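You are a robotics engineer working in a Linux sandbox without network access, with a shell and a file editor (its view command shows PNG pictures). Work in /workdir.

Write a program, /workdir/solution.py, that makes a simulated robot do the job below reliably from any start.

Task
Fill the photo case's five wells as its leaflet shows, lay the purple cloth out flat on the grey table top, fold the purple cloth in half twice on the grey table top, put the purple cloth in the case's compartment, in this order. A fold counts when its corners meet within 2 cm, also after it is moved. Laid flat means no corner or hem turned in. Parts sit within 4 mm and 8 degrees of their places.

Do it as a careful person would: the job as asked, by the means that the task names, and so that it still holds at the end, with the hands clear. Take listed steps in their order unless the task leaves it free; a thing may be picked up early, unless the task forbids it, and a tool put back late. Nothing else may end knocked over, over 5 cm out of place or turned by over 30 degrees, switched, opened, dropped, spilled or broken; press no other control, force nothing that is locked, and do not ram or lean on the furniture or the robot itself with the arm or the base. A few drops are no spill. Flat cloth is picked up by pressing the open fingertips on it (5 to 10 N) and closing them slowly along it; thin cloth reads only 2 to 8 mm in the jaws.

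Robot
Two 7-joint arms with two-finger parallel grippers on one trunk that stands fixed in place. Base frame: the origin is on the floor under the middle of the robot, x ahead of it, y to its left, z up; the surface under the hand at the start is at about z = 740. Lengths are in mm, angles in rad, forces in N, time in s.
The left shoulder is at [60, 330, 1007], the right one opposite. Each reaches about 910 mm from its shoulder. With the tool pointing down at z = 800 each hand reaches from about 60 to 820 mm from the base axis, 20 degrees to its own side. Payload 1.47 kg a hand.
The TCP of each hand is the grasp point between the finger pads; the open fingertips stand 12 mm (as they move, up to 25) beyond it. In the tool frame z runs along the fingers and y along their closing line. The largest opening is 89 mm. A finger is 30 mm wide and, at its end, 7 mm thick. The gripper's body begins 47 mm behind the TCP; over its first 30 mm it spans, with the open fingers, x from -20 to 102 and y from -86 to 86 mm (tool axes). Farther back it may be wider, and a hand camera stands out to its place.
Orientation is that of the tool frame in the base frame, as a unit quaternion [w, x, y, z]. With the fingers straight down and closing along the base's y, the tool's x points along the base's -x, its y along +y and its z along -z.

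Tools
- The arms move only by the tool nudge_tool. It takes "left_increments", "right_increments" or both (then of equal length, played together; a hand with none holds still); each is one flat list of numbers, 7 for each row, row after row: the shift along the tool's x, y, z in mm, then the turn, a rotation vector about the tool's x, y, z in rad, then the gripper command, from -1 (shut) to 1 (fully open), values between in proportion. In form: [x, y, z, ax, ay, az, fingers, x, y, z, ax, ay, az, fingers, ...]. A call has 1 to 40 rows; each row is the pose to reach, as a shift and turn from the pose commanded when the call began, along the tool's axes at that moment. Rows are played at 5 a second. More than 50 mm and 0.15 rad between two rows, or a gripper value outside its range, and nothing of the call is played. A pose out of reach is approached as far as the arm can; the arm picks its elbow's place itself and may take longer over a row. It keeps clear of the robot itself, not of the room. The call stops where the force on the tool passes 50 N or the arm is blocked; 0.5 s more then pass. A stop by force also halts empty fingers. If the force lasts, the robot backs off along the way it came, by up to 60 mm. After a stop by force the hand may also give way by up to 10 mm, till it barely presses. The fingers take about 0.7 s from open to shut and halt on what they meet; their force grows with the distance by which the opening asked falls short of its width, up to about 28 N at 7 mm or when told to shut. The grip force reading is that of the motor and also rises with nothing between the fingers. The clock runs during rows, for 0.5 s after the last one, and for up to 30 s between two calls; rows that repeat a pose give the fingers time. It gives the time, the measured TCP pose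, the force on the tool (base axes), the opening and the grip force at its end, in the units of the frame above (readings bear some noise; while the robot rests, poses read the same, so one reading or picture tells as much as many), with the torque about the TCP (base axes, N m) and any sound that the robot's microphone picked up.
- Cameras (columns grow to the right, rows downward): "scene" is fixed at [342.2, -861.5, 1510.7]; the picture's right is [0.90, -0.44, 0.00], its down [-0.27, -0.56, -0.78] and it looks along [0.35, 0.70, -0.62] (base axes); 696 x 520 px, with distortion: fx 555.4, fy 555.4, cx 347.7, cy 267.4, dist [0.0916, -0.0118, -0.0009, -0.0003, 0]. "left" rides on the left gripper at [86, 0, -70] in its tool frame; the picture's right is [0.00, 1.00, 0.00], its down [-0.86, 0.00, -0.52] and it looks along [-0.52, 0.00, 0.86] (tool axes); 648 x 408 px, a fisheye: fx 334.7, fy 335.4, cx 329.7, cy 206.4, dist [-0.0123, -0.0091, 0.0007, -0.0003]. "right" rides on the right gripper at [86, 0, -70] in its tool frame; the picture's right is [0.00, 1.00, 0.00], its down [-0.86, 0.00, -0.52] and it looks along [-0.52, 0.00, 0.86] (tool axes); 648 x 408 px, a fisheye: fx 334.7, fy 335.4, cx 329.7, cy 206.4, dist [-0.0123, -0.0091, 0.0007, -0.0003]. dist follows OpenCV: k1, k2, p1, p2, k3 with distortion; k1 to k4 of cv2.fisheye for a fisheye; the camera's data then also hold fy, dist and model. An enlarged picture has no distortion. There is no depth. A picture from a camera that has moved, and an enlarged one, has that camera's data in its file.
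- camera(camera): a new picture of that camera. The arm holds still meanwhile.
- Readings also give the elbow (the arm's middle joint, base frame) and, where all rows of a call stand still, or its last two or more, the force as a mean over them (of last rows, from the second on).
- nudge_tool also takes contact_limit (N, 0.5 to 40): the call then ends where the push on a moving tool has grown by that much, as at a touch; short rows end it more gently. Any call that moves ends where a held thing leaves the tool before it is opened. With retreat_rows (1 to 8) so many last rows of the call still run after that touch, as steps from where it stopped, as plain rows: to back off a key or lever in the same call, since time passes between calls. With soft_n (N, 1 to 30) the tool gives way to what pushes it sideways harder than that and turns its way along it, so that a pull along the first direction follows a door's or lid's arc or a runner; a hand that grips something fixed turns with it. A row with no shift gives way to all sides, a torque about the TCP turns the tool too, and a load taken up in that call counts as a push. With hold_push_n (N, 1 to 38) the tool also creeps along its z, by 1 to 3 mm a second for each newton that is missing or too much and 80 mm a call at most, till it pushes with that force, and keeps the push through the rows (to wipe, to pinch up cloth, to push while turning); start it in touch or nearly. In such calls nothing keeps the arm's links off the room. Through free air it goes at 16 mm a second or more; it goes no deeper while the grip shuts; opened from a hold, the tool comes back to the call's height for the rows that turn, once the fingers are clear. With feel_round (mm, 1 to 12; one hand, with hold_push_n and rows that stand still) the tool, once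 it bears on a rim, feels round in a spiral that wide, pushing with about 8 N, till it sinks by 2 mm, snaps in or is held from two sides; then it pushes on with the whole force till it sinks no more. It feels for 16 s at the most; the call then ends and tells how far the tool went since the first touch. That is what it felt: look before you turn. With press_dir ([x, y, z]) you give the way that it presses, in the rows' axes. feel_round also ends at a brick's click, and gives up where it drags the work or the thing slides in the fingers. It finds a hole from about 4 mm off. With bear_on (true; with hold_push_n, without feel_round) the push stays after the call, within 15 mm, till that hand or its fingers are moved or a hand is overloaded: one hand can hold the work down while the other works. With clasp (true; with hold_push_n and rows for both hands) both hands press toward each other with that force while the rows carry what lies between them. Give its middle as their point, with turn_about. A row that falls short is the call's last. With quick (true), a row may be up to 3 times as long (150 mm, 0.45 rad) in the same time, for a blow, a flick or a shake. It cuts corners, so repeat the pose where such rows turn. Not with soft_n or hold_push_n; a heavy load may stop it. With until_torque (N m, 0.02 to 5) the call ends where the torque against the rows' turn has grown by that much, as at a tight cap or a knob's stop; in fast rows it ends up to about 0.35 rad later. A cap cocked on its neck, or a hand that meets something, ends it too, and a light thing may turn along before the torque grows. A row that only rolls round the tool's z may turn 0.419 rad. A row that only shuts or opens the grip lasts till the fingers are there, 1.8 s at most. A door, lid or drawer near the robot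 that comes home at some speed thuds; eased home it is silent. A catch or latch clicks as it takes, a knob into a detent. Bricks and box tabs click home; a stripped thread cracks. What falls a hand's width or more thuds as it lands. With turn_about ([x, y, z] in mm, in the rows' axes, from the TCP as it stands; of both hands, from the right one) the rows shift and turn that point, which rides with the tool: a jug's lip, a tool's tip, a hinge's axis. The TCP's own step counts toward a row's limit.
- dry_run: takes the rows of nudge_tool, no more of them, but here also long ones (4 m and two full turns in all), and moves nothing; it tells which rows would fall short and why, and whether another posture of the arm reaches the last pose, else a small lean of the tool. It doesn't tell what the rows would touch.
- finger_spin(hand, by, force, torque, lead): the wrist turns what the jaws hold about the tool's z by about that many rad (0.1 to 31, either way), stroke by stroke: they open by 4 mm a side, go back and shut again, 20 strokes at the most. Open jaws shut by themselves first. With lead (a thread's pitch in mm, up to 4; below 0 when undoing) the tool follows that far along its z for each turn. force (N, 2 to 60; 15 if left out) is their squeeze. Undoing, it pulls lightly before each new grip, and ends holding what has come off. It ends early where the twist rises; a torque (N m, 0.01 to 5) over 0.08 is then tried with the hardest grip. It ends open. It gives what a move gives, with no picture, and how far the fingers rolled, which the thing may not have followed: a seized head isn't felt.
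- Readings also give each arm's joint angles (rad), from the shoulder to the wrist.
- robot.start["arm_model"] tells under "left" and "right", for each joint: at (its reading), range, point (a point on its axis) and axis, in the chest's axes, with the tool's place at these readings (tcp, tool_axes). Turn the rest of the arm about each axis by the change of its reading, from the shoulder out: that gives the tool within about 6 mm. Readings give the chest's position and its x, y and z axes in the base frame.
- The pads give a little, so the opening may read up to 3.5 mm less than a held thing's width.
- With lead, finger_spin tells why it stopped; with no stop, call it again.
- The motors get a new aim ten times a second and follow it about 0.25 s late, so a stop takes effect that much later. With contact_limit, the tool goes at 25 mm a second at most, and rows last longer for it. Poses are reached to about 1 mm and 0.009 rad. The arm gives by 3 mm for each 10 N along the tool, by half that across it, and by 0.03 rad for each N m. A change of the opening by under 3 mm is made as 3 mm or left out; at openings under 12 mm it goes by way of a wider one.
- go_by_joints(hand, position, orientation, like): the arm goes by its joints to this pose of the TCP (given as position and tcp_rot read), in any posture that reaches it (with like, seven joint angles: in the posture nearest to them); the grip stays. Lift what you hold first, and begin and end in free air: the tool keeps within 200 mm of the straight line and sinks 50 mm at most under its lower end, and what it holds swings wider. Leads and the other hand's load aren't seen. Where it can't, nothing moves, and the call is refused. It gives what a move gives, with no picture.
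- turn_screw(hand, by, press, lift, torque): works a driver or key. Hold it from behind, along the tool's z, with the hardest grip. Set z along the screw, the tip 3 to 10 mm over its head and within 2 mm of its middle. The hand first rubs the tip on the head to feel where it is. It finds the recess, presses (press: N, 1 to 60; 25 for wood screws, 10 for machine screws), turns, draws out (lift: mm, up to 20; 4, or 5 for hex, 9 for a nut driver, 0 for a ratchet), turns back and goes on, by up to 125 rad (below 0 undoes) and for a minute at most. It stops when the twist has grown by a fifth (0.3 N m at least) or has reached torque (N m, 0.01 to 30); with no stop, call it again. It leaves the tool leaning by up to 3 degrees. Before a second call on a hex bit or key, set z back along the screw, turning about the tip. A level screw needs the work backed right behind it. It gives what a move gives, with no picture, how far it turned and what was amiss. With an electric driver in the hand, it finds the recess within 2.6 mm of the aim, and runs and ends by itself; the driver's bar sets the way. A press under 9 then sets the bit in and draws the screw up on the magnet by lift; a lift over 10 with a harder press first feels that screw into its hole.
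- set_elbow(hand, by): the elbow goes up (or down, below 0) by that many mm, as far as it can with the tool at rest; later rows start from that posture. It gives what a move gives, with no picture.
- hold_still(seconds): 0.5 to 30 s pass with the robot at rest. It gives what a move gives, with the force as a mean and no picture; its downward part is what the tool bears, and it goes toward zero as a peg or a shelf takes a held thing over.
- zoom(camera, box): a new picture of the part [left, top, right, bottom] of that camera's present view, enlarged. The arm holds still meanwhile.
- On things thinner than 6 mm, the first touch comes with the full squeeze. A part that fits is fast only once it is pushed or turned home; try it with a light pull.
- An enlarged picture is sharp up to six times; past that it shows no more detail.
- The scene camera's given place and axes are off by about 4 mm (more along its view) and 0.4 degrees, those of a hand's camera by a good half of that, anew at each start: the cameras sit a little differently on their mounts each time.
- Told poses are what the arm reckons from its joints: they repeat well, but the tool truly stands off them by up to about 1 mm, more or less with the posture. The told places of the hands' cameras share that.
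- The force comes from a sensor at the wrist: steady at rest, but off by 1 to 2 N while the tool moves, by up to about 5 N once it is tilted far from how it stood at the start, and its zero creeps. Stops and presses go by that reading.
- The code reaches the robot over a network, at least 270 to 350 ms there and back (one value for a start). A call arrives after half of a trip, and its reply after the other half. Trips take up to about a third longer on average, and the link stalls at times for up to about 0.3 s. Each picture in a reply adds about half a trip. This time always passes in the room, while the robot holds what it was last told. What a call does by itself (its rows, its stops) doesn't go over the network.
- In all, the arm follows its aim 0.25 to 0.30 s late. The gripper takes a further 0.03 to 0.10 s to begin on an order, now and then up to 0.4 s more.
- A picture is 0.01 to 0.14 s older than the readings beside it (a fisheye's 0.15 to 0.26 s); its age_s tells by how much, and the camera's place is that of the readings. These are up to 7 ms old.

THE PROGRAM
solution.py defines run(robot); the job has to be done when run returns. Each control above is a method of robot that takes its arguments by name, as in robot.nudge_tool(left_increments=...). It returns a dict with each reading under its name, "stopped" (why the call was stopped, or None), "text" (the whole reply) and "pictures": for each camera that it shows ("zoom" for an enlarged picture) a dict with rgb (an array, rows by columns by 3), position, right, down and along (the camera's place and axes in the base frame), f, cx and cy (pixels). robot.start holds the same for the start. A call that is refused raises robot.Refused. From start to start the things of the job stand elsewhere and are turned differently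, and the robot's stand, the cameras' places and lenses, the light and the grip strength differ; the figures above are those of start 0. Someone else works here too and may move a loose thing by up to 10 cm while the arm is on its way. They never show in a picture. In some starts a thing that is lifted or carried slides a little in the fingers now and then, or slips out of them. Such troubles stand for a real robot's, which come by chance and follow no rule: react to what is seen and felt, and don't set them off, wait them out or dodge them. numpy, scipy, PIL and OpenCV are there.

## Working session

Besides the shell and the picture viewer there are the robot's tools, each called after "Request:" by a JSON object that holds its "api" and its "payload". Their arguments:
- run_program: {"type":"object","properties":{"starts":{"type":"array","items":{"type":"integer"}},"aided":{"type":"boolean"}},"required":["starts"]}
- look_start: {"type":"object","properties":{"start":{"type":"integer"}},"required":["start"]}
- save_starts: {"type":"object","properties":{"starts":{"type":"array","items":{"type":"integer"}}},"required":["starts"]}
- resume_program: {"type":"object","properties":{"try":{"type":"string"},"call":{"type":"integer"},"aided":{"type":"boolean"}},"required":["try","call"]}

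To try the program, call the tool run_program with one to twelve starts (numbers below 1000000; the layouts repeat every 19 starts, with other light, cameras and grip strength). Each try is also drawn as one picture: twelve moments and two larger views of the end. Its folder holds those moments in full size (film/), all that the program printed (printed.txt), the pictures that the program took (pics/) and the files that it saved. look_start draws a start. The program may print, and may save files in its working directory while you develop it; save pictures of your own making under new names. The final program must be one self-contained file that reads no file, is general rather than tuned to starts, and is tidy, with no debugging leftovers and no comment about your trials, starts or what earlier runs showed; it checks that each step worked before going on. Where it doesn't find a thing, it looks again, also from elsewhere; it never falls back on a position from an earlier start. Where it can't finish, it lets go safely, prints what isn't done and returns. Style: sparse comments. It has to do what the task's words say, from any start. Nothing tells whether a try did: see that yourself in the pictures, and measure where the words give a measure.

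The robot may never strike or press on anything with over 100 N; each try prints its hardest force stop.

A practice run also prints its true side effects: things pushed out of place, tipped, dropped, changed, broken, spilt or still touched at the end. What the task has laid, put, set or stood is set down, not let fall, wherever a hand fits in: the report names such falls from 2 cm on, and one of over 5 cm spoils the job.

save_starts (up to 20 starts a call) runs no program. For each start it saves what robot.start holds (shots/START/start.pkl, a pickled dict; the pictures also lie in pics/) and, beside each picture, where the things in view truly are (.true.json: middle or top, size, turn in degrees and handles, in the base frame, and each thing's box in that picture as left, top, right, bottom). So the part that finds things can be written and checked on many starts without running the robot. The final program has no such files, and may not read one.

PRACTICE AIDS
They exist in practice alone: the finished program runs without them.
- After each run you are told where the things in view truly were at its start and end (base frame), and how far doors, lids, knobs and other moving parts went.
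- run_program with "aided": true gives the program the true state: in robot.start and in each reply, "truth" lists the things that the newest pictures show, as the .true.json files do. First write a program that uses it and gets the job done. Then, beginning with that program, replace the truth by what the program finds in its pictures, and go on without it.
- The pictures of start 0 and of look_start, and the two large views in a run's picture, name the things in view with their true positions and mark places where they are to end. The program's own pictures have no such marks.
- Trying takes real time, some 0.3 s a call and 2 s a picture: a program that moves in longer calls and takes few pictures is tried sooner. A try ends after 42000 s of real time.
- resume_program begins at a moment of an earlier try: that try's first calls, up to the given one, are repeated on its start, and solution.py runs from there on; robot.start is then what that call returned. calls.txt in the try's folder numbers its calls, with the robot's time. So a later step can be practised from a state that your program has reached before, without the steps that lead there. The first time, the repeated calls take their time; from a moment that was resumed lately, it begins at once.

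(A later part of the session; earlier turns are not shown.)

```bash
cd /workdir; cat sheet.py; ls runs/070_start230/pics | tr '\n' ' '; echo; cat runs/070_start230/printed.txt; ls runs/070_start227/pics | tr '\n' ' '; cat runs/070_start227/printed.txt
```

```text
import sys,cv2,numpy as np,os
def sheet(files,out,cols=3,w=None):
    ims=[cv2.imread(f) if isinstance(f,str) else f for f in files]
    if w: ims=[cv2.resize(i,(w,int(i.shape[0]*w/i.shape[1])),interpolation=cv2.INTER_AREA) for i in ims]
    H=max(i.shape[0] for i in ims);W=max(i.shape[1] for i in ims)
    rows=(len(ims)+cols-1)//cols
    S=np.zeros((rows*H,cols*W,3),np.uint8)
    for k,i in enumerate(ims):
        y,x=k//cols*H,k%cols*W
        S[y:y+i.shape[0],x:x+i.shape[1]]=i
        if isinstance(files[k],str): cv2.putText(S,os.path.basename(files[k])[:-4],(x+4,y+16),0,0.5,(0,0,255),1)
    cv2.imwrite(out,S)
if __name__=='__main__':
    sheet(sys.argv[4:],sys.argv[1],int(sys.argv[2]),int(sys.argv[3]) or None)
000_left.json 000_left.png 000_right.json 000_right.png 000_scene.json 000_scene.png 002_left.json 002_left.png 003_right.json 003_right.png 007_zoom.json 007_zoom.png 009_zoom.json 009_zoom.png 012_zoom.json 012_zoom.png 015_zoom.json 015_zoom.png 017_zoom.json 017_zoom.png 020_right.json 020_right.png 023_zoom.json 023_zoom.png 025_zoom.json 025_zoom.png 029_zoom.json 029_zoom.png 034_zoom.json 034_zoom.png 035_zoom.json 035_zoom.png 043_zoom.json 043_zoom.png 046_zoom.json 046_zoom.png 048_zoom.json 048_zoom.png 051_zoom.json 051_zoom.png 055_zoom.json 055_zoom.png 060_zoom.json 060_zoom.png 061_zoom.json 061_zoom.png 069_zoom.json 069_zoom.png 071_zoom.json 071_zoom.png 074_right.json 074_right.png 076_zoom.json 076_zoom.png 079_zoom.json 079_zoom.png 082_zoom.json 082_zoom.png 084_zoom.json 084_zoom.png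 088_right.json 088_right.png 090_zoom.json 090_zoom.png 093_zoom.json 093_zoom.png 096_zoom.json 096_zoom.png 101_zoom.json 101_zoom.png 102_zoom.json 102_zoom.png 111_zoom.json 111_zoom.png 114_zoom.json 114_zoom.png 116_right.json 116_right.png 118_zoom.json 118_zoom.png 121_zoom.json 121_zoom.png 123_zoom.json 123_zoom.png 125_zoom.json 125_zoom.png 128_zoom.json 128_zoom.png 130_zoom.json 130_zoom.png 133_zoom.json 133_zoom.png 138_zoom.json 138_zoom.png 139_zoom.json 139_zoom.png 146_zoom.json 146_zoom.png 148_zoom.json 148_zoom.png 151_right.json 151_right.png 153_zoom.json 153_zoom.png 155_zoom.json 155_zoom.png 157_zoom.json 157_zoom.png 160_zoom.json 160_zoom.png 163_zoom.json 163_zoom.png 171_zoom.json 171_zoom.png 179_zoom.json 179_zoom.png 181_zoom.json 181_zoom.png 184_zoom.json 184_zoom.png 191_zoom.json 191_zoom.png 199_zoom.json 199_zoom.png 201_zoom.json 201_zoom.png 204_zoom.json 204_zoom.png 209_zoom.json 209_zoom.png 210_zoom.json 210_zoom.png 216_zoom.json 216_zoom.png 218_zoom.json 218_zoom.png 221_right.json 221_right.png 223_zoom.json 223_zoom.png 225_zoom.json 225_zoom.png 227_right.json 227_right.png 228_zoom.json 228_zoom.png 244_right.json 244_right.png 245_left.json 245_left.png 247_left.json 247_left.png 248_zoom.json 248_zoom.png 252_right.json 252_right.png 265_left.json 265_left.png 266_right.json 266_right.png 268_left.json 268_left.png 269_zoom.json 269_zoom.png 283_right.json 283_right.png 284_left.json 284_left.png 286_left.json 286_left.png 287_zoom.json 287_zoom.png 290_right.json 290_right.png 292_left.json 292_left.png 294_left.json 294_left.png 295_zoom.json 295_zoom.png 299_right.json 299_right.png 304_right.json 304_right.png 305_left.json 305_left.png 307_left.json 307_left.png 308_zoom.json 308_zoom.png 312_right.json 312_right.png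 314_left.json 314_left.png 317_left.json 317_left.png 318_zoom.json 318_zoom.png 321_right.json 321_right.png 326_right.json 326_right.png 334_left.json 334_left.png 339_left.json 339_left.png 344_left.json 344_left.png 346_left.json 346_left.png 348_left.json 348_left.png 349_zoom.json 349_zoom.png 353_right.json 353_right.png 357_right.json 357_right.png 366_right.json 366_right.png 367_left.json 367_left.png 369_left.json 369_left.png 370_zoom.json 370_zoom.png 374_left.json 374_left.png 386_left.json 386_left.png 387_right.json 387_right.png 389_right.json 389_right.png 390_zoom.json 390_zoom.png 394_right.json 394_right.png 396_right.json 396_right.png 405_right.json 405_right.png 407_left.json 407_left.png 408_zoom.json 408_zoom.png 412_right.json 412_right.png 415_right.json 415_right.png 418_right.json 418_right.png 421_left.json 421_left.png 430_left.json 430_left.png 433_left.json 433_left.png 434_zoom.json 434_zoom.png 437_right.json 437_right.png 440_right.json 440_right.png 443_right.json 443_right.png 445_left.json 445_left.png 454_left.json 454_left.png 456_left.json 456_left.png 457_zoom.json 457_zoom.png 461_right.json 461_right.png 464_right.json 464_right.png 467_right.json 467_right.png 469_right.json 469_right.png 478_right.json 478_right.png 480_right.json 480_right.png 481_zoom.json 481_zoom.png 485_right.json 485_right.png 488_zoom.json 488_zoom.png 490_zoom.json 490_zoom.png 492_right.json 492_right.png 494_zoom.json 494_zoom.png 496_zoom.json 496_zoom.png 498_zoom.json 498_zoom.png 500_zoom.json 500_zoom.png 
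Done: the wells are filled and the cloth lies folded in the compartment.
000_left.json 000_left.png 000_right.json 000_right.png 000_scene.json 000_scene.png 004_left.json 004_left.png 005_right.json 005_right.png 009_zoom.json 009_zoom.png 011_zoom.json 011_zoom.png 014_zoom.json 014_zoom.png 016_zoom.json 016_zoom.png 019_zoom.json 019_zoom.png 022_right.json 022_right.png 025_zoom.json 025_zoom.png 027_zoom.json 027_zoom.png 031_zoom.json 031_zoom.png 036_zoom.json 036_zoom.png 037_zoom.json 037_zoom.png 045_zoom.json 045_zoom.png 048_zoom.json 048_zoom.png 050_zoom.json 050_zoom.png 053_zoom.json 053_zoom.png 057_zoom.json 057_zoom.png 062_zoom.json 062_zoom.png 063_zoom.json 063_zoom.png 071_zoom.json 071_zoom.png 073_zoom.json 073_zoom.png 076_zoom.json 076_zoom.png 078_zoom.json 078_zoom.png 081_right.json 081_right.png 083_zoom.json 083_zoom.png 086_zoom.json 086_zoom.png 089_zoom.json 089_zoom.png 094_zoom.json 094_zoom.png 096_zoom.json 096_zoom.png 103_zoom.json 103_zoom.png 105_zoom.json 105_zoom.png 108_right.json 108_right.png 110_zoom.json 110_zoom.png 112_zoom.json 112_zoom.png 115_zoom.json 115_zoom.png 117_zoom.json 117_zoom.png 120_zoom.json 120_zoom.png 125_zoom.json 125_zoom.png 126_zoom.json 126_zoom.png 133_zoom.json 133_zoom.png 135_zoom.json 135_zoom.png 138_right.json 138_right.png 140_zoom.json 140_zoom.png 142_zoom.json 142_zoom.png 145_zoom.json 145_zoom.png 147_zoom.json 147_zoom.png 150_zoom.json 150_zoom.png 155_zoom.json 155_zoom.png 156_zoom.json 156_zoom.png 163_zoom.json 163_zoom.png 165_zoom.json 165_zoom.png 167_left.json 167_left.png 168_zoom.json 168_zoom.png 183_right.json 183_right.png 184_left.json 184_left.png 186_left.json 186_left.png 187_zoom.json 187_zoom.png 200_left.json 200_left.png 201_right.json 201_right.png 204_left.json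 204_left.png 205_zoom.json 205_zoom.png 219_left.json 219_left.png 220_right.json 220_right.png 222_left.json 222_left.png 223_zoom.json 223_zoom.png 225_left.json 225_left.png 226_zoom.json 226_zoom.png 230_right.json 230_right.png 232_right.json 232_right.png 237_right.json 237_right.png 238_left.json 238_left.png 241_left.json 241_left.png 243_left.json 243_left.png 244_zoom.json 244_zoom.png 246_left.json 246_left.png 247_zoom.json 247_zoom.png 254_left.json 254_left.png 261_right.json 261_right.png 268_left.json 268_left.png 270_left.json 270_left.png 271_zoom.json 271_zoom.png 275_right.json 275_right.png 284_right.json 284_right.png 285_left.json 285_left.png 287_left.json 287_left.png 288_zoom.json 288_zoom.png 292_right.json 292_right.png 300_left.json 300_left.png 302_left.json 302_left.png 303_zoom.json 303_zoom.png 306_left.json 306_left.png 312_left.json 312_left.png 313_right.json 313_right.png 315_left.json 315_left.png 316_zoom.json 316_zoom.png 320_right.json 320_right.png 332_right.json 332_right.png 333_left.json 333_left.png 335_left.json 335_left.png 336_zoom.json 336_zoom.png 339_right.json 339_right.png 341_right.json 341_right.png 351_right.json 351_right.png 353_left.json 353_left.png 354_zoom.json 354_zoom.png 357_right.json 357_right.png 360_right.json 360_right.png 363_right.json 363_right.png 373_right.json 373_right.png 375_right.json 375_right.png 376_zoom.json 376_zoom.png 379_right.json 379_right.png 382_zoom.json 382_zoom.png 384_zoom.json 384_zoom.png Done: the wells are filled and the cloth lies folded in the compartment.
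```

```bash
cd /workdir; wc -l src/*; cat src/cloth.py
```

```text
     1 src/ORDER
   257 src/base.py
   578 src/cloth.py
   191 src/clothplan.py
   141 src/clothsee.py
   113 src/main.py
   253 src/motion.py
   300 src/parts.py
   206 src/partsee.py
   145 src/room.py
   217 src/roomsee.py
  2402 total


# ---------------------------------------------------------------- handling the cloth

PINCH_FORCE = 8.0
THICK_RIDGE = 3.0
TWO_LAYERS = 2.55
SLANT = 40
SURVEY_PITCH = 26
STROKED_DIAGONAL = 495.0
LOOP_PULL = 18.0
LOOP_STAGES = [(0, 0, 56, 8), (60, 0, 30, 8), (32, LOOP_PULL, 22, 12)]


def holds_cloth(hand):
    return 0.6 < hand.width < 22


def above(route, height, opening=None):
    return {hand: [(poses[0][0] + height * UP, poses[0][1], opening)] for hand, poses in route.items()}


def anywhere(centres, _):
    return excess(np.linalg.norm(centres - [480, 150], axis=-1), 150)


class Folder:
    def __init__(self, robot, room):
        self.robot, self.room, self.planner = robot, room, Planner(robot, room)
        self.chance = np.random.default_rng(0)
        self.ahead = 0.0
        self.last_held, self.curls, self.crease_insets = [], [], cycle((10, 20, 14))
        self.doubled = self.low_nose = self.rumpled = False
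        self.tidyings = 0

    # ---- looking

    def survey(self, z=TABLE_Z + 2, yaw=180, lean=0):
        robot, room = self.robot, self.room
        for _ in range(5):
            hand, aim = robot.left if room.cloth[1] > 0 else robot.right, at(room.cloth, TABLE_Z)
            robot.rearrange({hand: (*hand.vantage(aim, 500, yaw, lean - SURVEY_PITCH, SURVEY_PITCH), MAX_OPENING)})
            wide = robot.look(hand)
            heap = find_heap([wide], room.table)
            if heap is None:
                room.survey()
                continue
            room.cloth = (heap.min(0) + heap.max(0)) / 2
            if norm(room.cloth - aim[:2]) < 80:
                radius = np.abs(at(heap - room.cloth, 0) @ wide.axes[:, :2]).max() + 35
                shape = Silhouette(robot.zoom(hand, at(room.cloth, TABLE_Z), radius), room.cloth, z)
                if shape.share < 0.03:
                    continue
                say("survey", shape.centre, shape.share * 100, [(t.corner.round().tolist(), round(t.flaw, 1)) for t in shape.tips], [round(length_of(e)) for e in shape.edges])
                Spy.me.cloth()
                room.check_case(wide)
                return shape
        raise GiveUp("the cloth was not found")

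    def calibrate(self, shape):
        """Learn how the left camera sits, from a second picture of the flat cloth with the hand turned round."""
        hand, first = self.robot.left, shape.view
        other = self.survey(yaw=20)
        slides = turn([0, 1, 0], -SURVEY_PITCH)[:, :2]
        shift = slides @ np.linalg.lstsq(((first.tool[1] - other.view.tool[1]) @ slides)[:2], other.centre - shape.centre, rcond=None)[0]
        say("  left mount", shift)
        if norm(shift) < 9:
            hand.mount[:3] += shift
            other.view.remount(hand.mount)
        return Silhouette(other.view, other.centre, other.z)

    # ---- moving

    def approach(self, goals, shape):
        """Bring the hands over the cloth; with a shape, True only if it still lies so."""
        robot, first = self.robot, next(iter(goals))
        for hand in goals:
            robot.untangle(hand)
        return robot.rearrange(goals) and (shape is None or shape.matches(robot.look(first), first.pos))

    def touch(self, grasp, route, shape, hands=None):
        """Set the fingertips, or only those of some hands, on the cloth at the route's start."""
        if self.approach({hand: path[0] for hand, path in above(route, HOVER, grasp.opening).items()}, shape):
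            if self.lower({hand: route[hand] for hand in hands or route}):
                return True
            self.release(grasp.hands, grasp.opening)
        return False

    def lower(self, route):
        self.robot.follow(above(route, -2), speed=25, settle=0, contact_limit=5)
        return all(hand.pos[2] < poses[0][0][2] + 18 for hand, poses in route.items())

    def gather(self, hands, opening):
        """Press the open fingertips on the cloth and close them along it."""
        for _ in range(3):
            openings = [opening] * 3 + [*np.arange(opening - 8, 14, -8), 0, 0]
            if self.robot.play({hand: [(hand.pos, hand.rot, width) for width in openings] for hand in hands}, hold_push_n=PINCH_FORCE):
                return
            opening = min(hand.width for hand in hands)

    def pinch(self, grasp, route, shape=None):
        """Pinch the cloth up and try the hold."""
        if self.touch(grasp, route, shape):
            self.gather(route, grasp.opening)
            say("  pinched", [hand.width for hand in route])
            Spy.me.cloth()
            if all(map(holds_cloth, route)) and self.robot.follow(above(route, 18), speed=90) and all(map(holds_cloth, route)):
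                say("  lifted", [hand.width for hand in route])
                return True
            self.unpinch(route, grasp.opening)
        return False

    def clamp(self, hand, tip, opening):
        """Shut the fingers without pressing, their tips staying at that height."""
        self.robot.play({hand: [(tip - tip_length(max(width, 16)) * hand.rot[:, 2], hand.rot, width)
                                for width in [*np.arange(opening - 12, 18, -12), 16, 0, 0]]})

    def pinch_doubled(self, grasp, route, shape):
        """Raise the crease and draw it outward: both layers then rise in a loop between the open fingers at the other edge."""
        robot, (edge, crease), (tip, _, _) = self.robot, grasp.hands, grasp.start[0]
        if not self.touch(grasp, route, shape, [crease]):
            return False
        self.gather([crease], grasp.opening)
        say("  crease", crease.width)
        self.rumpled = True
        if holds_cloth(crease) and crease.width > TWO_LAYERS:
            outward, fingers, start = unit(at(grasp.start[1][0] - tip, 0)), edge.rot[:, 2], crease.pos
            tip = route[edge][0][0] + tip_length(grasp.opening) * fingers
            for lift, pull, opening, height in LOOP_STAGES:
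                robot.follow({crease: [(start + lift * UP + pull * outward, None, None)],
                              edge: [(tip + height * UP + pull * outward - tip_length(opening) * fingers, None, opening)]}, speed=60, settle=0)
                say("  LOOP", lift and robot.zoom(edge, tip + 26 * UP + pull * outward, 75) and Spy.me.n)
            self.clamp(edge, tip + height * UP + pull * outward, opening)
            say("  pinched", [hand.width for hand in route], robot.zoom(edge, tip + 26 * UP + pull * outward, 75) and Spy.me.n)
            if all(map(holds_cloth, route)) and edge.width > TWO_LAYERS:
                self.rumpled, self.tidyings = False, 0
                return True
            self.release([edge], 40)
        self.unpinch({crease: route[crease]}, grasp.opening, True)
        return False

    def unpinch(self, route, opening, smooth=False):
        self.robot.follow(above(route, 3), speed=25, settle=0, contact_limit=5)
        if smooth:
            self.robot.play({hand: [(hand.pos, hand.rot, width) for width in opening * ramp(np.arange(10), 3, 8)] for hand in route},
                            hold_push_n=PINCH_FORCE)
        self.release(list(route), opening)

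    def scoop(self, grasp, route, shape):
        """Slip the lower of the slanted fingers under the raised crease and shut the upper one on it."""
        robot = self.robot

        def poses(lead, back=0):
            return {hand: [(position + (grasp.opening - 4) / 2 * upper_side(rot) + at(lead * heading(grasp.ahead), 0) - back * rot[:, 2],
                            rot, grasp.opening)] for hand, ((position, rot, _), *_) in route.items()}

        if self.approach({hand: path[0] for hand, path in poses(16, HOVER).items()}, shape):
            robot.follow(poses(16, -4), speed=25, settle=0, contact_limit=2)
            say("  scoop height", [hand.pos[2] - path[0][0][2] for hand, path in poses(16).items()])
            if all(hand.pos[2] < path[0][0][2] + 8 for hand, path in poses(16).items()):
                robot.follow({hand: [(at(path[0][0], hand.pos[2]), None, None)] for hand, path in poses(0).items()}, speed=25, settle=0)
                robot.grip(route, 16, rows=4, settle=0)
                robot.grip(route, 0, settle=2)
                say("  scooped", [hand.width for hand in route])
                if all(map(holds_cloth, route)):
                    return True
            self.release(grasp.hands, grasp.opening)
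        return False

    def nip(self, grasp, route, shape):
        """Pin the cloth with one finger just behind its crease, and turn the crease up with the other."""
        (hand, ((position, rot, _), *_)), = route.items()
        outward = at(heading(grasp.ahead), 0) / 2
        if self.touch(grasp, {hand: [(position + (grasp.opening - 4) * outward, rot, None)]}, shape):
            self.robot.play({hand: [(hand.pos - (grasp.opening - max(width, 4)) * outward, hand.rot, width)
                                    for width in [grasp.opening] * 4 + [*np.arange(grasp.opening - 6, 14, -6), 0, 0]]}, hold_push_n=4)
            say("  nipped", hand.width, self.robot.zoom(hand, hand.fingertips(), 60) and Spy.me.n)
            Spy.me.cloth()
            if holds_cloth(hand) and hand.width > TWO_LAYERS:
                return True
            self.release([hand], grasp.opening)
        return False

    def release(self, hands, opening):
        robot = self.robot
        robot.grip(hands, opening, rows=2, settle=0)
        robot.follow({hand: [(hand.pos - 25 * hand.rot[:, 2] + height * UP, None, None) for height in (0, HOVER - 25)]
                      for hand in hands}, speed=120, settle=0)
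        for hand in hands:
            self.shed(hand)

    def shed(self, hand):
        """If the cloth clings to an open finger, rub it off on the table."""
        robot = self.robot
        for force in (6, 9, 12):
            if not clings(robot.look(hand, bare=True), hand):
                return
            say("  snag", hand.side)
            robot.move(hand, rot=tool_axes(hand.yaw()), opening=14)
            robot.move(hand, at(hand.pos, TABLE_Z + 20), speed=25, contact_limit=4)
            robot.grip([hand], 75, rows=6, hold_push_n=force)
            robot.move(hand, hand.pos + 90 * UP, speed=120)

    def carry(self, route, first, last):
        arrived = self.robot.follow({hand: poses[first:last] for hand, poses in route.items()}, speed=150)
        say("  w", [hand.width for hand in route])
        Spy.me.cloth()
        return all(holds_cloth(hand) and (arrived or norm(hand.pos - poses[last - 1][0]) < 25) for hand, poses in route.items())

    def lay(self, route, first, opening):
        """Follow the route to its end on the table and let go."""
        if all(map(holds_cloth, route)) and self.carry(route, first, -1):
            self.robot.follow({hand: poses[-1:] for hand, poses in route.items()}, speed=25, contact_limit=6)
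            self.last_held = [(hand.fingertips()[:2], hand.width > THICK_RIDGE) for hand in route]
            self.release(list(route), opening)
        else:
            self.put_down()

    def way_down(self, hands, sheet, lure=anywhere):
        """A route that lays the cloth which those hands hold now, or None."""
        tips = [hand.fingertips() for hand in hands]
        line = bearing(tips[0] - tips[1]) if len(hands) == 2 else hands[0].yaw()
        grasps = []
        for ahead in [self.ahead] if len(hands) == 2 else line + np.arange(0, 360, 90):
            flips = [90 * round(wrap(hand.yaw() - ahead) / 90) for hand in hands]
            grasps.append((0, Grasp(ahead, 30, hands, [(tip, ahead) for tip in tips], flips)))

        def frames(grasp, end, goal):
            return sheet.carry(grasp, grasp.middle, grasp.ahead, end, goal, sheet.span - 8) + sheet.lay(grasp, end, goal)

        way = self.planner.best_way(grasps, sheet, lure, frames, holding=True)
        if way:
            self.room.cloth = way[1] - sheet.hang / 2 * heading(way[2])
        return way and way[3]

    def put_down(self):
        """Lay the cloth on the table with one hand, if any still holds it."""
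        robot = self.robot
        hand, idle = sorted(robot.hands, key=holds_cloth, reverse=True)
        robot.grip([idle] if holds_cloth(hand) else robot.hands, 50)
        lift = [(at(hand.pos, max(hand.pos[2], TABLE_Z + 200)), None, None)]
        robot.follow({hand: 2 * lift, idle: [(at(idle.pos, max(idle.pos[2], TABLE_Z + 200)), None, None), idle.rest()]})
        if holds_cloth(hand):
            route = self.way_down([hand], Sheet(0, 380, 0, 12))
            if route and self.carry(route, 0, -1):
                robot.follow({hand: route[hand][-1:]}, speed=25, contact_limit=6)
            elif holds_cloth(hand):
                robot.move(hand, at(hand.pos, TABLE_Z + 45), speed=25, contact_limit=4)
            self.last_held = []
            self.release([hand], 44)

    # ---- laying it flat

    def corner_spot(self, tip, side, inset):
        """Where to pinch a tip across the edge before it (0) or after it (1), and the direction to close in."""
        along = tip.sides[side]
        inward = left_of(along) * (1 if side else -1)
        reach = 30 if tip.notch else np.clip(8 + (inset + 25) / np.tan(np.radians(tip.angle + 0.1)), 20, 60)
        return tip.corner + reach * along + inset * inward, bearing(-inward)

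    def hems(self, shape, inset):
        """Pairs of pinches (place, closing direction) that may hold one hem, each with a doubt that is near 0 for a whole, plain one."""
        frills = np.maximum(shape.bends(6), 0)
        for pair in permutations(shape.tips, 2):
            first, second = pair
            length = norm(first.corner - second.corner)
            again = [thick for tip in pair for xy, thick in self.last_held if norm(tip.xy - xy) < 60]
            doubt = 0.3 * len(again) + 0.8 * sum(again) + 1.5 * (len(again) > 1 and shape.share < 0.9)
            shortness = (CLOTH_SIDE - 10 - length) / (55 - 30 * ramp(shape.share, 0.7, 0.85))
            spots = [self.corner_spot(first, 1, inset), self.corner_spot(second, 0, inset)]
            yield (doubt + max((length - CLOTH_SIDE - 8) / 10, shortness, 0) + 0.35 * (first.flaw + second.flaw)
                   + min(shape.bulge(*pair) / 12, 5) + 1.8 * sum(shape.roughness(xy) for xy, _ in spots)), spots
            if shape.share < 0.3 and not (first.notch or second.notch):
                # In a heap the folds make smooth outlines, and a gathered hem a frilly one.
                arc = shape.between(*pair)
                yield (doubt + 3.5 - frills[arc].mean() / 6 + abs(2 * len(arc) - 0.58 * CLOTH_SIDE) / 70 + (first.angle + second.angle) / 100
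                       + shape.bulge(*pair) / 80), [(tip.inside, facing([first.xy, second.xy])) for tip in pair]

    def spread(self, shape, whim, over, inset):
        """Take the two tips likeliest to be the ends of a hem, pull them taut and draw the cloth over the table, if `over` on its other face."""
< truncated lines 293-342 >
...00, shape.centre + 200, 20).reshape(-1, 2)
        for xy in self.chance.permutation(spots[shape.depth(spots) > 25]):
            ahead = self.chance.uniform(0, 360)
            for grasp in self.planner.grasps(ahead, 44, [(xy, ahead)]):
                steered = self.planner.steer(grasp, [grasp.start, grasp.frame(xy, ahead, 300)])
                if steered:
                    if self.pinch(grasp, steered[1]):
                        self.carry(steered[1], 1, 2)
                        self.put_down()
                    return
        raise GiveUp("the cloth cannot be reached")

    def is_flat(self, shape):
        return shape.share > 0.965 and shape.is_oblong((326, 350), (326, 350), 7, 11) and self.room.case.gap(shape.outline).min() > -3

    def flatten(self, shape, rounds=24):
        """Lay the cloth anew until it is flat. Pinches well inside a doubled edge take its top layer alone."""
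        best, stale, over = 0.0, 0, False
        for _ in range(rounds):
            best, stale = (shape.share, 0) if shape.share > best + 0.04 else (best, stale + 1)
            inset = 45 if self.doubled or stale == 2 and shape.share < 0.7 else 18
            whim = stale if shape.share < 0.85 else stale / 3
            if (stale >= 4 and shape.share < 0.7 or self.doubled and shape.share < 0.35
                    or not (self.spread(shape, whim, over, inset) or self.spread(shape, whim, not over, inset))):
                self.draw_out(shape)
                best = 0.0
            shape, self.doubled = self.survey(), False
            if self.is_flat(shape):
                return shape
            over = shape.share > 0.85 and stale % 9 == 8
        raise GiveUp("the cloth would not lie flat")

    def stroke(self, first, last, closings, opening, swing=0):
        """The easiest grasp and route by which one hand goes from one point on the cloth to another, or None."""
        ways = [(*steered, grasp) for closing in closings for grasp in self.planner.grasps(closing, opening, [(first, closing)])
                if (steered := self.planner.steer(grasp, [grasp.start, grasp.frame(last, closing + swing, self.room.ground(last) - TABLE_Z)]))]
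        return min(ways, key=lambda way: way[0])[:0:-1] if ways else None

    def stretch(self, shape, ends, length, inset, force):
        """Press on the cloth near two points of its outline and slide them that far apart; False if the arms cannot."""
        along = unit(ends[1] - ends[0])
        ways = [(*steered, grasp) for closing in (bearing(along), bearing(along) + 90)
                for grasp in self.planner.grasps(bearing(along) - 90, 20, [(ends[0] + inset * along, closing), (ends[1] - inset * along, closing)])
                if (steered := self.planner.steer(grasp, [grasp.start]))]
        if ways:
            _, route, grasp = min(ways, key=lambda way: way[0])
            if self.touch(grasp, route, shape):
                stroke = at(along, 0) * (length - length_of(ends)) / 2
                self.robot.play({hand: [(hand.pos + side * share * stroke, hand.rot, 20) for share in ramp(np.arange(10), 1, 8)]
                                 for hand, side in zip(grasp.hands, grasp.sides)}, hold_push_n=force)
                Spy.me.cloth()
                self.release(grasp.hands, 20)
        return bool(ways)

    def square_up(self, shape):
        """Where the weave is askew, stroke the cloth outward along its shorter diagonal; True if that was tried."""
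        short, long = sorted((shape.edges[::2, 0], shape.edges[1::2, 0]), key=length_of)
        say("  diagonals", length_of(short), length_of(long))
        return length_of(long) - length_of(short) > 7 and self.stretch(shape, short, STROKED_DIAGONAL, 45, PINCH_FORCE)

    def press_corners(self, shape):
        """Flatten the corners whose tips are on the table; an arched one would turn under in the fold."""
        for corner, height in self.curls:
            inward = unit(shape.centre - corner)
            way = height < 6 and self.stroke(corner + 2 * inward, corner + 18 * inward, bearing(inward) + np.array([0, 45, 90, 135]), 10)
            if way:
                (hand, (first, last)), = way[1].items()
                if self.approach({hand: (first[0] + HOVER * UP, first[1], 10)}, None):
                    self.lower({hand: [last]})
                    say("  IRON", corner, height, hand.pos[2] - last[0][2], hand.force)
                    self.release([hand], 10)

    def smooth_strip(self, shape):
        self.rumpled = False
        return self.stretch(shape, [shape.edge_facing(self.ahead + side).mean(0) for side in (90, -90)], CLOTH_SIDE + 6, 32, 5)

    # ---- folding

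    def turning(self, centres, ahead):
        """For each free wall's inward heading: the degrees that cloth at those places must turn on its way in."""
        way = self.room.compartment().centre - centres
        course = np.degrees(np.arctan2(way[..., 1], way[..., 0]))
        return {entry: np.abs(wrap(course - ahead)) + np.abs(wrap(entry - course))
                for entry in self.room.case.yaw + np.array([90, 180, 270])}

    def lure_strip(self, centres, goal):
        left, right = (np.linalg.norm(centres - hand.shoulder[:2], axis=-1) for hand in self.robot.hands)
        turning = np.min([list(self.turning(centres, goal + side).values()) for side in (90, -90)], axis=(0, 1))
        in_line = ramp(abs(wrap(2 * goal + 56)), 70, 30)
        return 2 * in_line + excess(right - 630, 70) + excess(340 - left, 40) + excess(turning, 120)

    def lure_packet(self, centres, goal):
        right = np.linalg.norm(centres - self.robot.right.shoulder[:2], axis=-1)
        turning = np.min(list(self.turning(centres, goal).values()), axis=0)
        return excess(turning, 30) + excess(right - 600, 200) + excess(62 - self.room.case.gap(centres + 88 * heading(goal)), 8)

    def curl_cost(self, shape, ahead):
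        """Corners that curl up do least harm in the leading half, which comes to lie underneath."""
        return sum(excess(z - 12, 6) if (xy - shape.centre) @ heading(ahead) > 0 else excess(z - 5, 4) for xy, z in self.curls)

    def least_curl(self, shape):
        self.curls = shape.curls(self.survey(yaw=270, lean=32))
        say("  curls", [(xy.round().tolist(), round(z, 1)) for xy, z in self.curls], [round(self.curl_cost(shape, facing(edge)), 1) for edge in shape.edges])
        return min(self.curl_cost(shape, facing(edge)) for edge in shape.edges)

    def middles(self, shape, insets):
        """Spots on the middles of opposite long edges, the edge that trailed last coming first."""
        pairs = [sorted(pair, key=lambda edge: edge.mean(0) @ heading(self.ahead)) for pair in zip(shape.edges[:2], shape.edges[2:])]
        return [[shape.inside(edge, inset) for edge, inset in zip(pair, insets)] for pair in pairs if length_of(pair[0]) > 250]

    def abreast(self, spots, opening):
        return [grasp for ahead in bearing(spots[0] - spots[1]) + np.array([90, -90])
                for grasp in self.planner.grasps(ahead, opening, [(xy, ahead) for xy in spots])]

    def across_strip(self, spots):
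        """Grasps on the open edge and the crease; the hand at the open edge has its camera on the outside."""
        grasps = [grasp for grasp in self.abreast(spots, 48) if heading(grasp.start[0][1]) @ (spots[1] - spots[0]) > 0]
        for grasp in grasps:
            grasp.staggers, grasp.pitch_play = [(HOVER, 0), (35, 0), (8, 30), (8, 60)], 6
        return grasps

    def halve(self, shape, grasps, sheet, lure, pinch, pull=0, fit=None):
        """Lift the cloth by two middles, so that its halves hang together, and lay it down; False if the arms cannot."""
        def frames(grasp, end, goal):
            middle, span = grasp.middle + pull * unit(grasp.start[1][0][:2] - grasp.middle), sheet.span - 2
            return [grasp.start, grasp.frame(middle, grasp.ahead, sheet.top, min(grasp.span, span)),
                    *sheet.carry(grasp, middle, grasp.ahead, end, goal, span), *sheet.lay(grasp, end, goal)]

        way = self.planner.best_way([(2 * self.curl_cost(shape, grasp.ahead), grasp) for grasp in grasps], sheet, lure, frames, fit=fit)
        if way and pinch(way[0], way[3], shape):
            _, end, self.ahead, route = way
            self.room.cloth, self.doubled, self.curls = end - sheet.hang / 2 * heading(self.ahead), True, []
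            self.lay(route, 1, 32)
        return bool(way)

    def fold(self, shape):
        @cache
        def foldable(x, y, goal):
            return all(any(self.planner.steer(grasp, [grasp.start]) for grasp in self.across_strip([x, y] - np.outer([132, 12], heading(goal + error))))
                       for error in (-5, 5))

        grasps = [grasp for spots in self.middles(shape, (22, 22)) for grasp in self.abreast(spots, 46)]
        span = min([CLOTH_SIDE - 46] + [grasp.span for grasp in grasps])
        return self.halve(shape, grasps, Sheet(span, 157, 80, 12, SLANT, tug=50), self.lure_strip, self.pinch, fit=foldable)

    def fold_again(self, shape):
        grasps = [grasp for spots in self.middles(shape, (24, next(self.crease_insets))) for grasp in self.across_strip(spots)]
        sheet = Sheet(min([150] + [grasp.span for grasp in grasps]), 150, 70, 12, SLANT, tug=100)
        return self.halve(shape, grasps, sheet, self.lure_packet, self.pinch_doubled, LOOP_PULL)

    def by_the_nose(self, shape, low):
        crease = shape.edge_facing(self.ahead)
        inset, slant = (21, 8) if low else (10, SLANT if self.room.case.gap(crease.mean(0)) > 90 else 32)
        return self.planner.grasps(facing(crease), 40, [(shape.inside(crease, inset), facing(crease))], slant)

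    def take_nose(self, grasp, route, shape):
        if (self.nip if self.low_nose else self.scoop)(grasp, route, shape):
            return True
        self.low_nose = not self.low_nose
        return False

    def tidy(self, shape):
        """Draw the folded cloth up over the table's edge, which evens out its layers; False if the arms cannot."""
        sheet = Sheet(0, 155, 90, 12, SLANT, self.room.table)

        def lure(centres, goal):
            return self.lure_packet(centres, goal) / 3 + 99 * (not sheet.scraped(goal))

        def frames(grasp, end, goal):
            return [grasp.start, grasp.frame(shape.centre, grasp.ahead, sheet.top),
                    *sheet.carry(grasp, shape.centre, grasp.ahead, end, goal, 0), *sheet.lay(grasp, end, goal)]

        way = self.planner.best_way([(0, grasp) for grasp in self.by_the_nose(shape, self.low_nose)], sheet, lure, frames)
        if way and self.take_nose(way[0], way[3], shape):
            _, end, self.ahead, route = way
            say("  tidy", self.ahead)
            self.room.cloth, self.tidyings = end - sheet.hang / 2 * heading(self.ahead), self.tidyings + 1
            self.lay(route, 1, 32)
        return bool(way)

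    def is_strip(self, shape):
        return shape.is_oblong((150, 184), (315, 362), 15, 24)

    def is_packet(self, shape):
        return shape.is_oblong((145, 190), (145, 196), 12, 24)

    # ---- putting it in the case

    def ways_in(self, grasp, centre):
        """Frames that draw the folded cloth low over a wall of the compartment, or else lift it in, with their costs."""
        room = self.room
        goal, hanging = room.compartment().centre, Sheet(0, 150, 30, 22, SLANT)
        s = np.linspace(0.1, 1, 10)
        for entry, turning in self.turning(centre, grasp.ahead).items():
            # Dragged cloth follows like a trailer with its axle behind the middle.
            first, last = centre - 45 * heading(grasp.ahead), goal - 45 * heading(entry)
            pull = norm(last - first) / 3
            curve = BPoly(np.array([first, first + pull * heading(grasp.ahead), last - pull * heading(entry), last])[:, None], [0, 1])
            course = unit(curve(s, 1))
            track, tips = curve(s) + 45 * course, curve(s) + (41 + norm(grasp.middle - centre)) * course
            heights = np.minimum(np.interp(np.linalg.norm(tips - tips[-1], axis=1), (0, 60, 170), (22, 58, 70)), 15 + 220 * s)
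            yield (excess(turning, 45) + excess(80 - room.foam().gap(track).min(), 10),
                   [grasp.frame(xy, bearing(way), height, 0, SLANT) for xy, way, height in zip(tips, course, heights)])
            yield (5 + turning / 200, [grasp.frame(centre, grasp.ahead, 200),
                                       *hanging.carry(grasp, centre, grasp.ahead, tips[-1], entry, 0), *hanging.lay(grasp, tips[-1], entry)])

    def settle_in(self, shape):
        """Press on the folded cloth in the compartment and slide it square into the middle."""
        goal = self.room.compartment()
        swing = np.mean([wrap(4 * (goal.yaw - facing(edge))) / 4 for edge in shape.edges])
        spot = shape.centre + 25 * unit(goal.centre - shape.centre)
        end = goal.centre + (turn(UP, swing) @ at(spot - shape.centre, 0))[:2]
        way = self.stroke(spot, end, goal.yaw + np.array([0, 45, 90, 135]), 60, swing)
        say("  settle", end - spot, swing, bool(way))
        if way and self.touch(*way, None):
            hand = way[0].hands[0]
            self.robot.play({hand: [(hand.pos + share * at(end - spot, 0), turn(UP, share * swing) @ hand.rot, 60)
                                    for share in ramp(np.arange(14), 3, 12)]}, hold_push_n=6)
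            self.release([hand], 60)
        return bool(way)

    def stow(self, shape):
        room = self.room
        self.robot.rearrange({})
        room.look_for_case()
        if room.compartment().gap(shape.centre) < 0:
            return self.settle_in(shape)
        if self.tidyings < (1 if shape.is_oblong((160, 180), (160, 180), 6, 10) else 3) and self.tidy(shape):
            return True
        ways = []
        for grasp in self.by_the_nose(shape, self.low_nose):
            for cost, frames in self.ways_in(grasp, shape.centre):
                steered = self.planner.steer(grasp, [grasp.start] + frames)
                if steered:
                    ways.append((cost + steered[0] + 0.5 * (grasp.hands[0] is self.robot.left), grasp, steered[1]))
        if not ways:
            return False
        cost, grasp, route = min(ways, key=lambda way: way[0])
        say("  stow", cost, grasp.hands[0].side, round(grasp.ahead), [p[0].round().tolist() for p in route[grasp.hands[0]][::5]], [round(angle_between(p[1][:, 2], -UP)) for p in route[grasp.hands[0]]])
        if self.take_nose(grasp, route, shape):
            room.cloth = room.compartment().centre
            self.lay(route, 1, 32)
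        return True

    def is_stowed(self, shape):
        self.robot.rearrange({})
        self.room.look_for_case()
        say("  inside", self.room.compartment().gap(shape.outline).max())
        return self.room.compartment().gap(shape.outline).max() < 3 and self.is_packet(shape)
```

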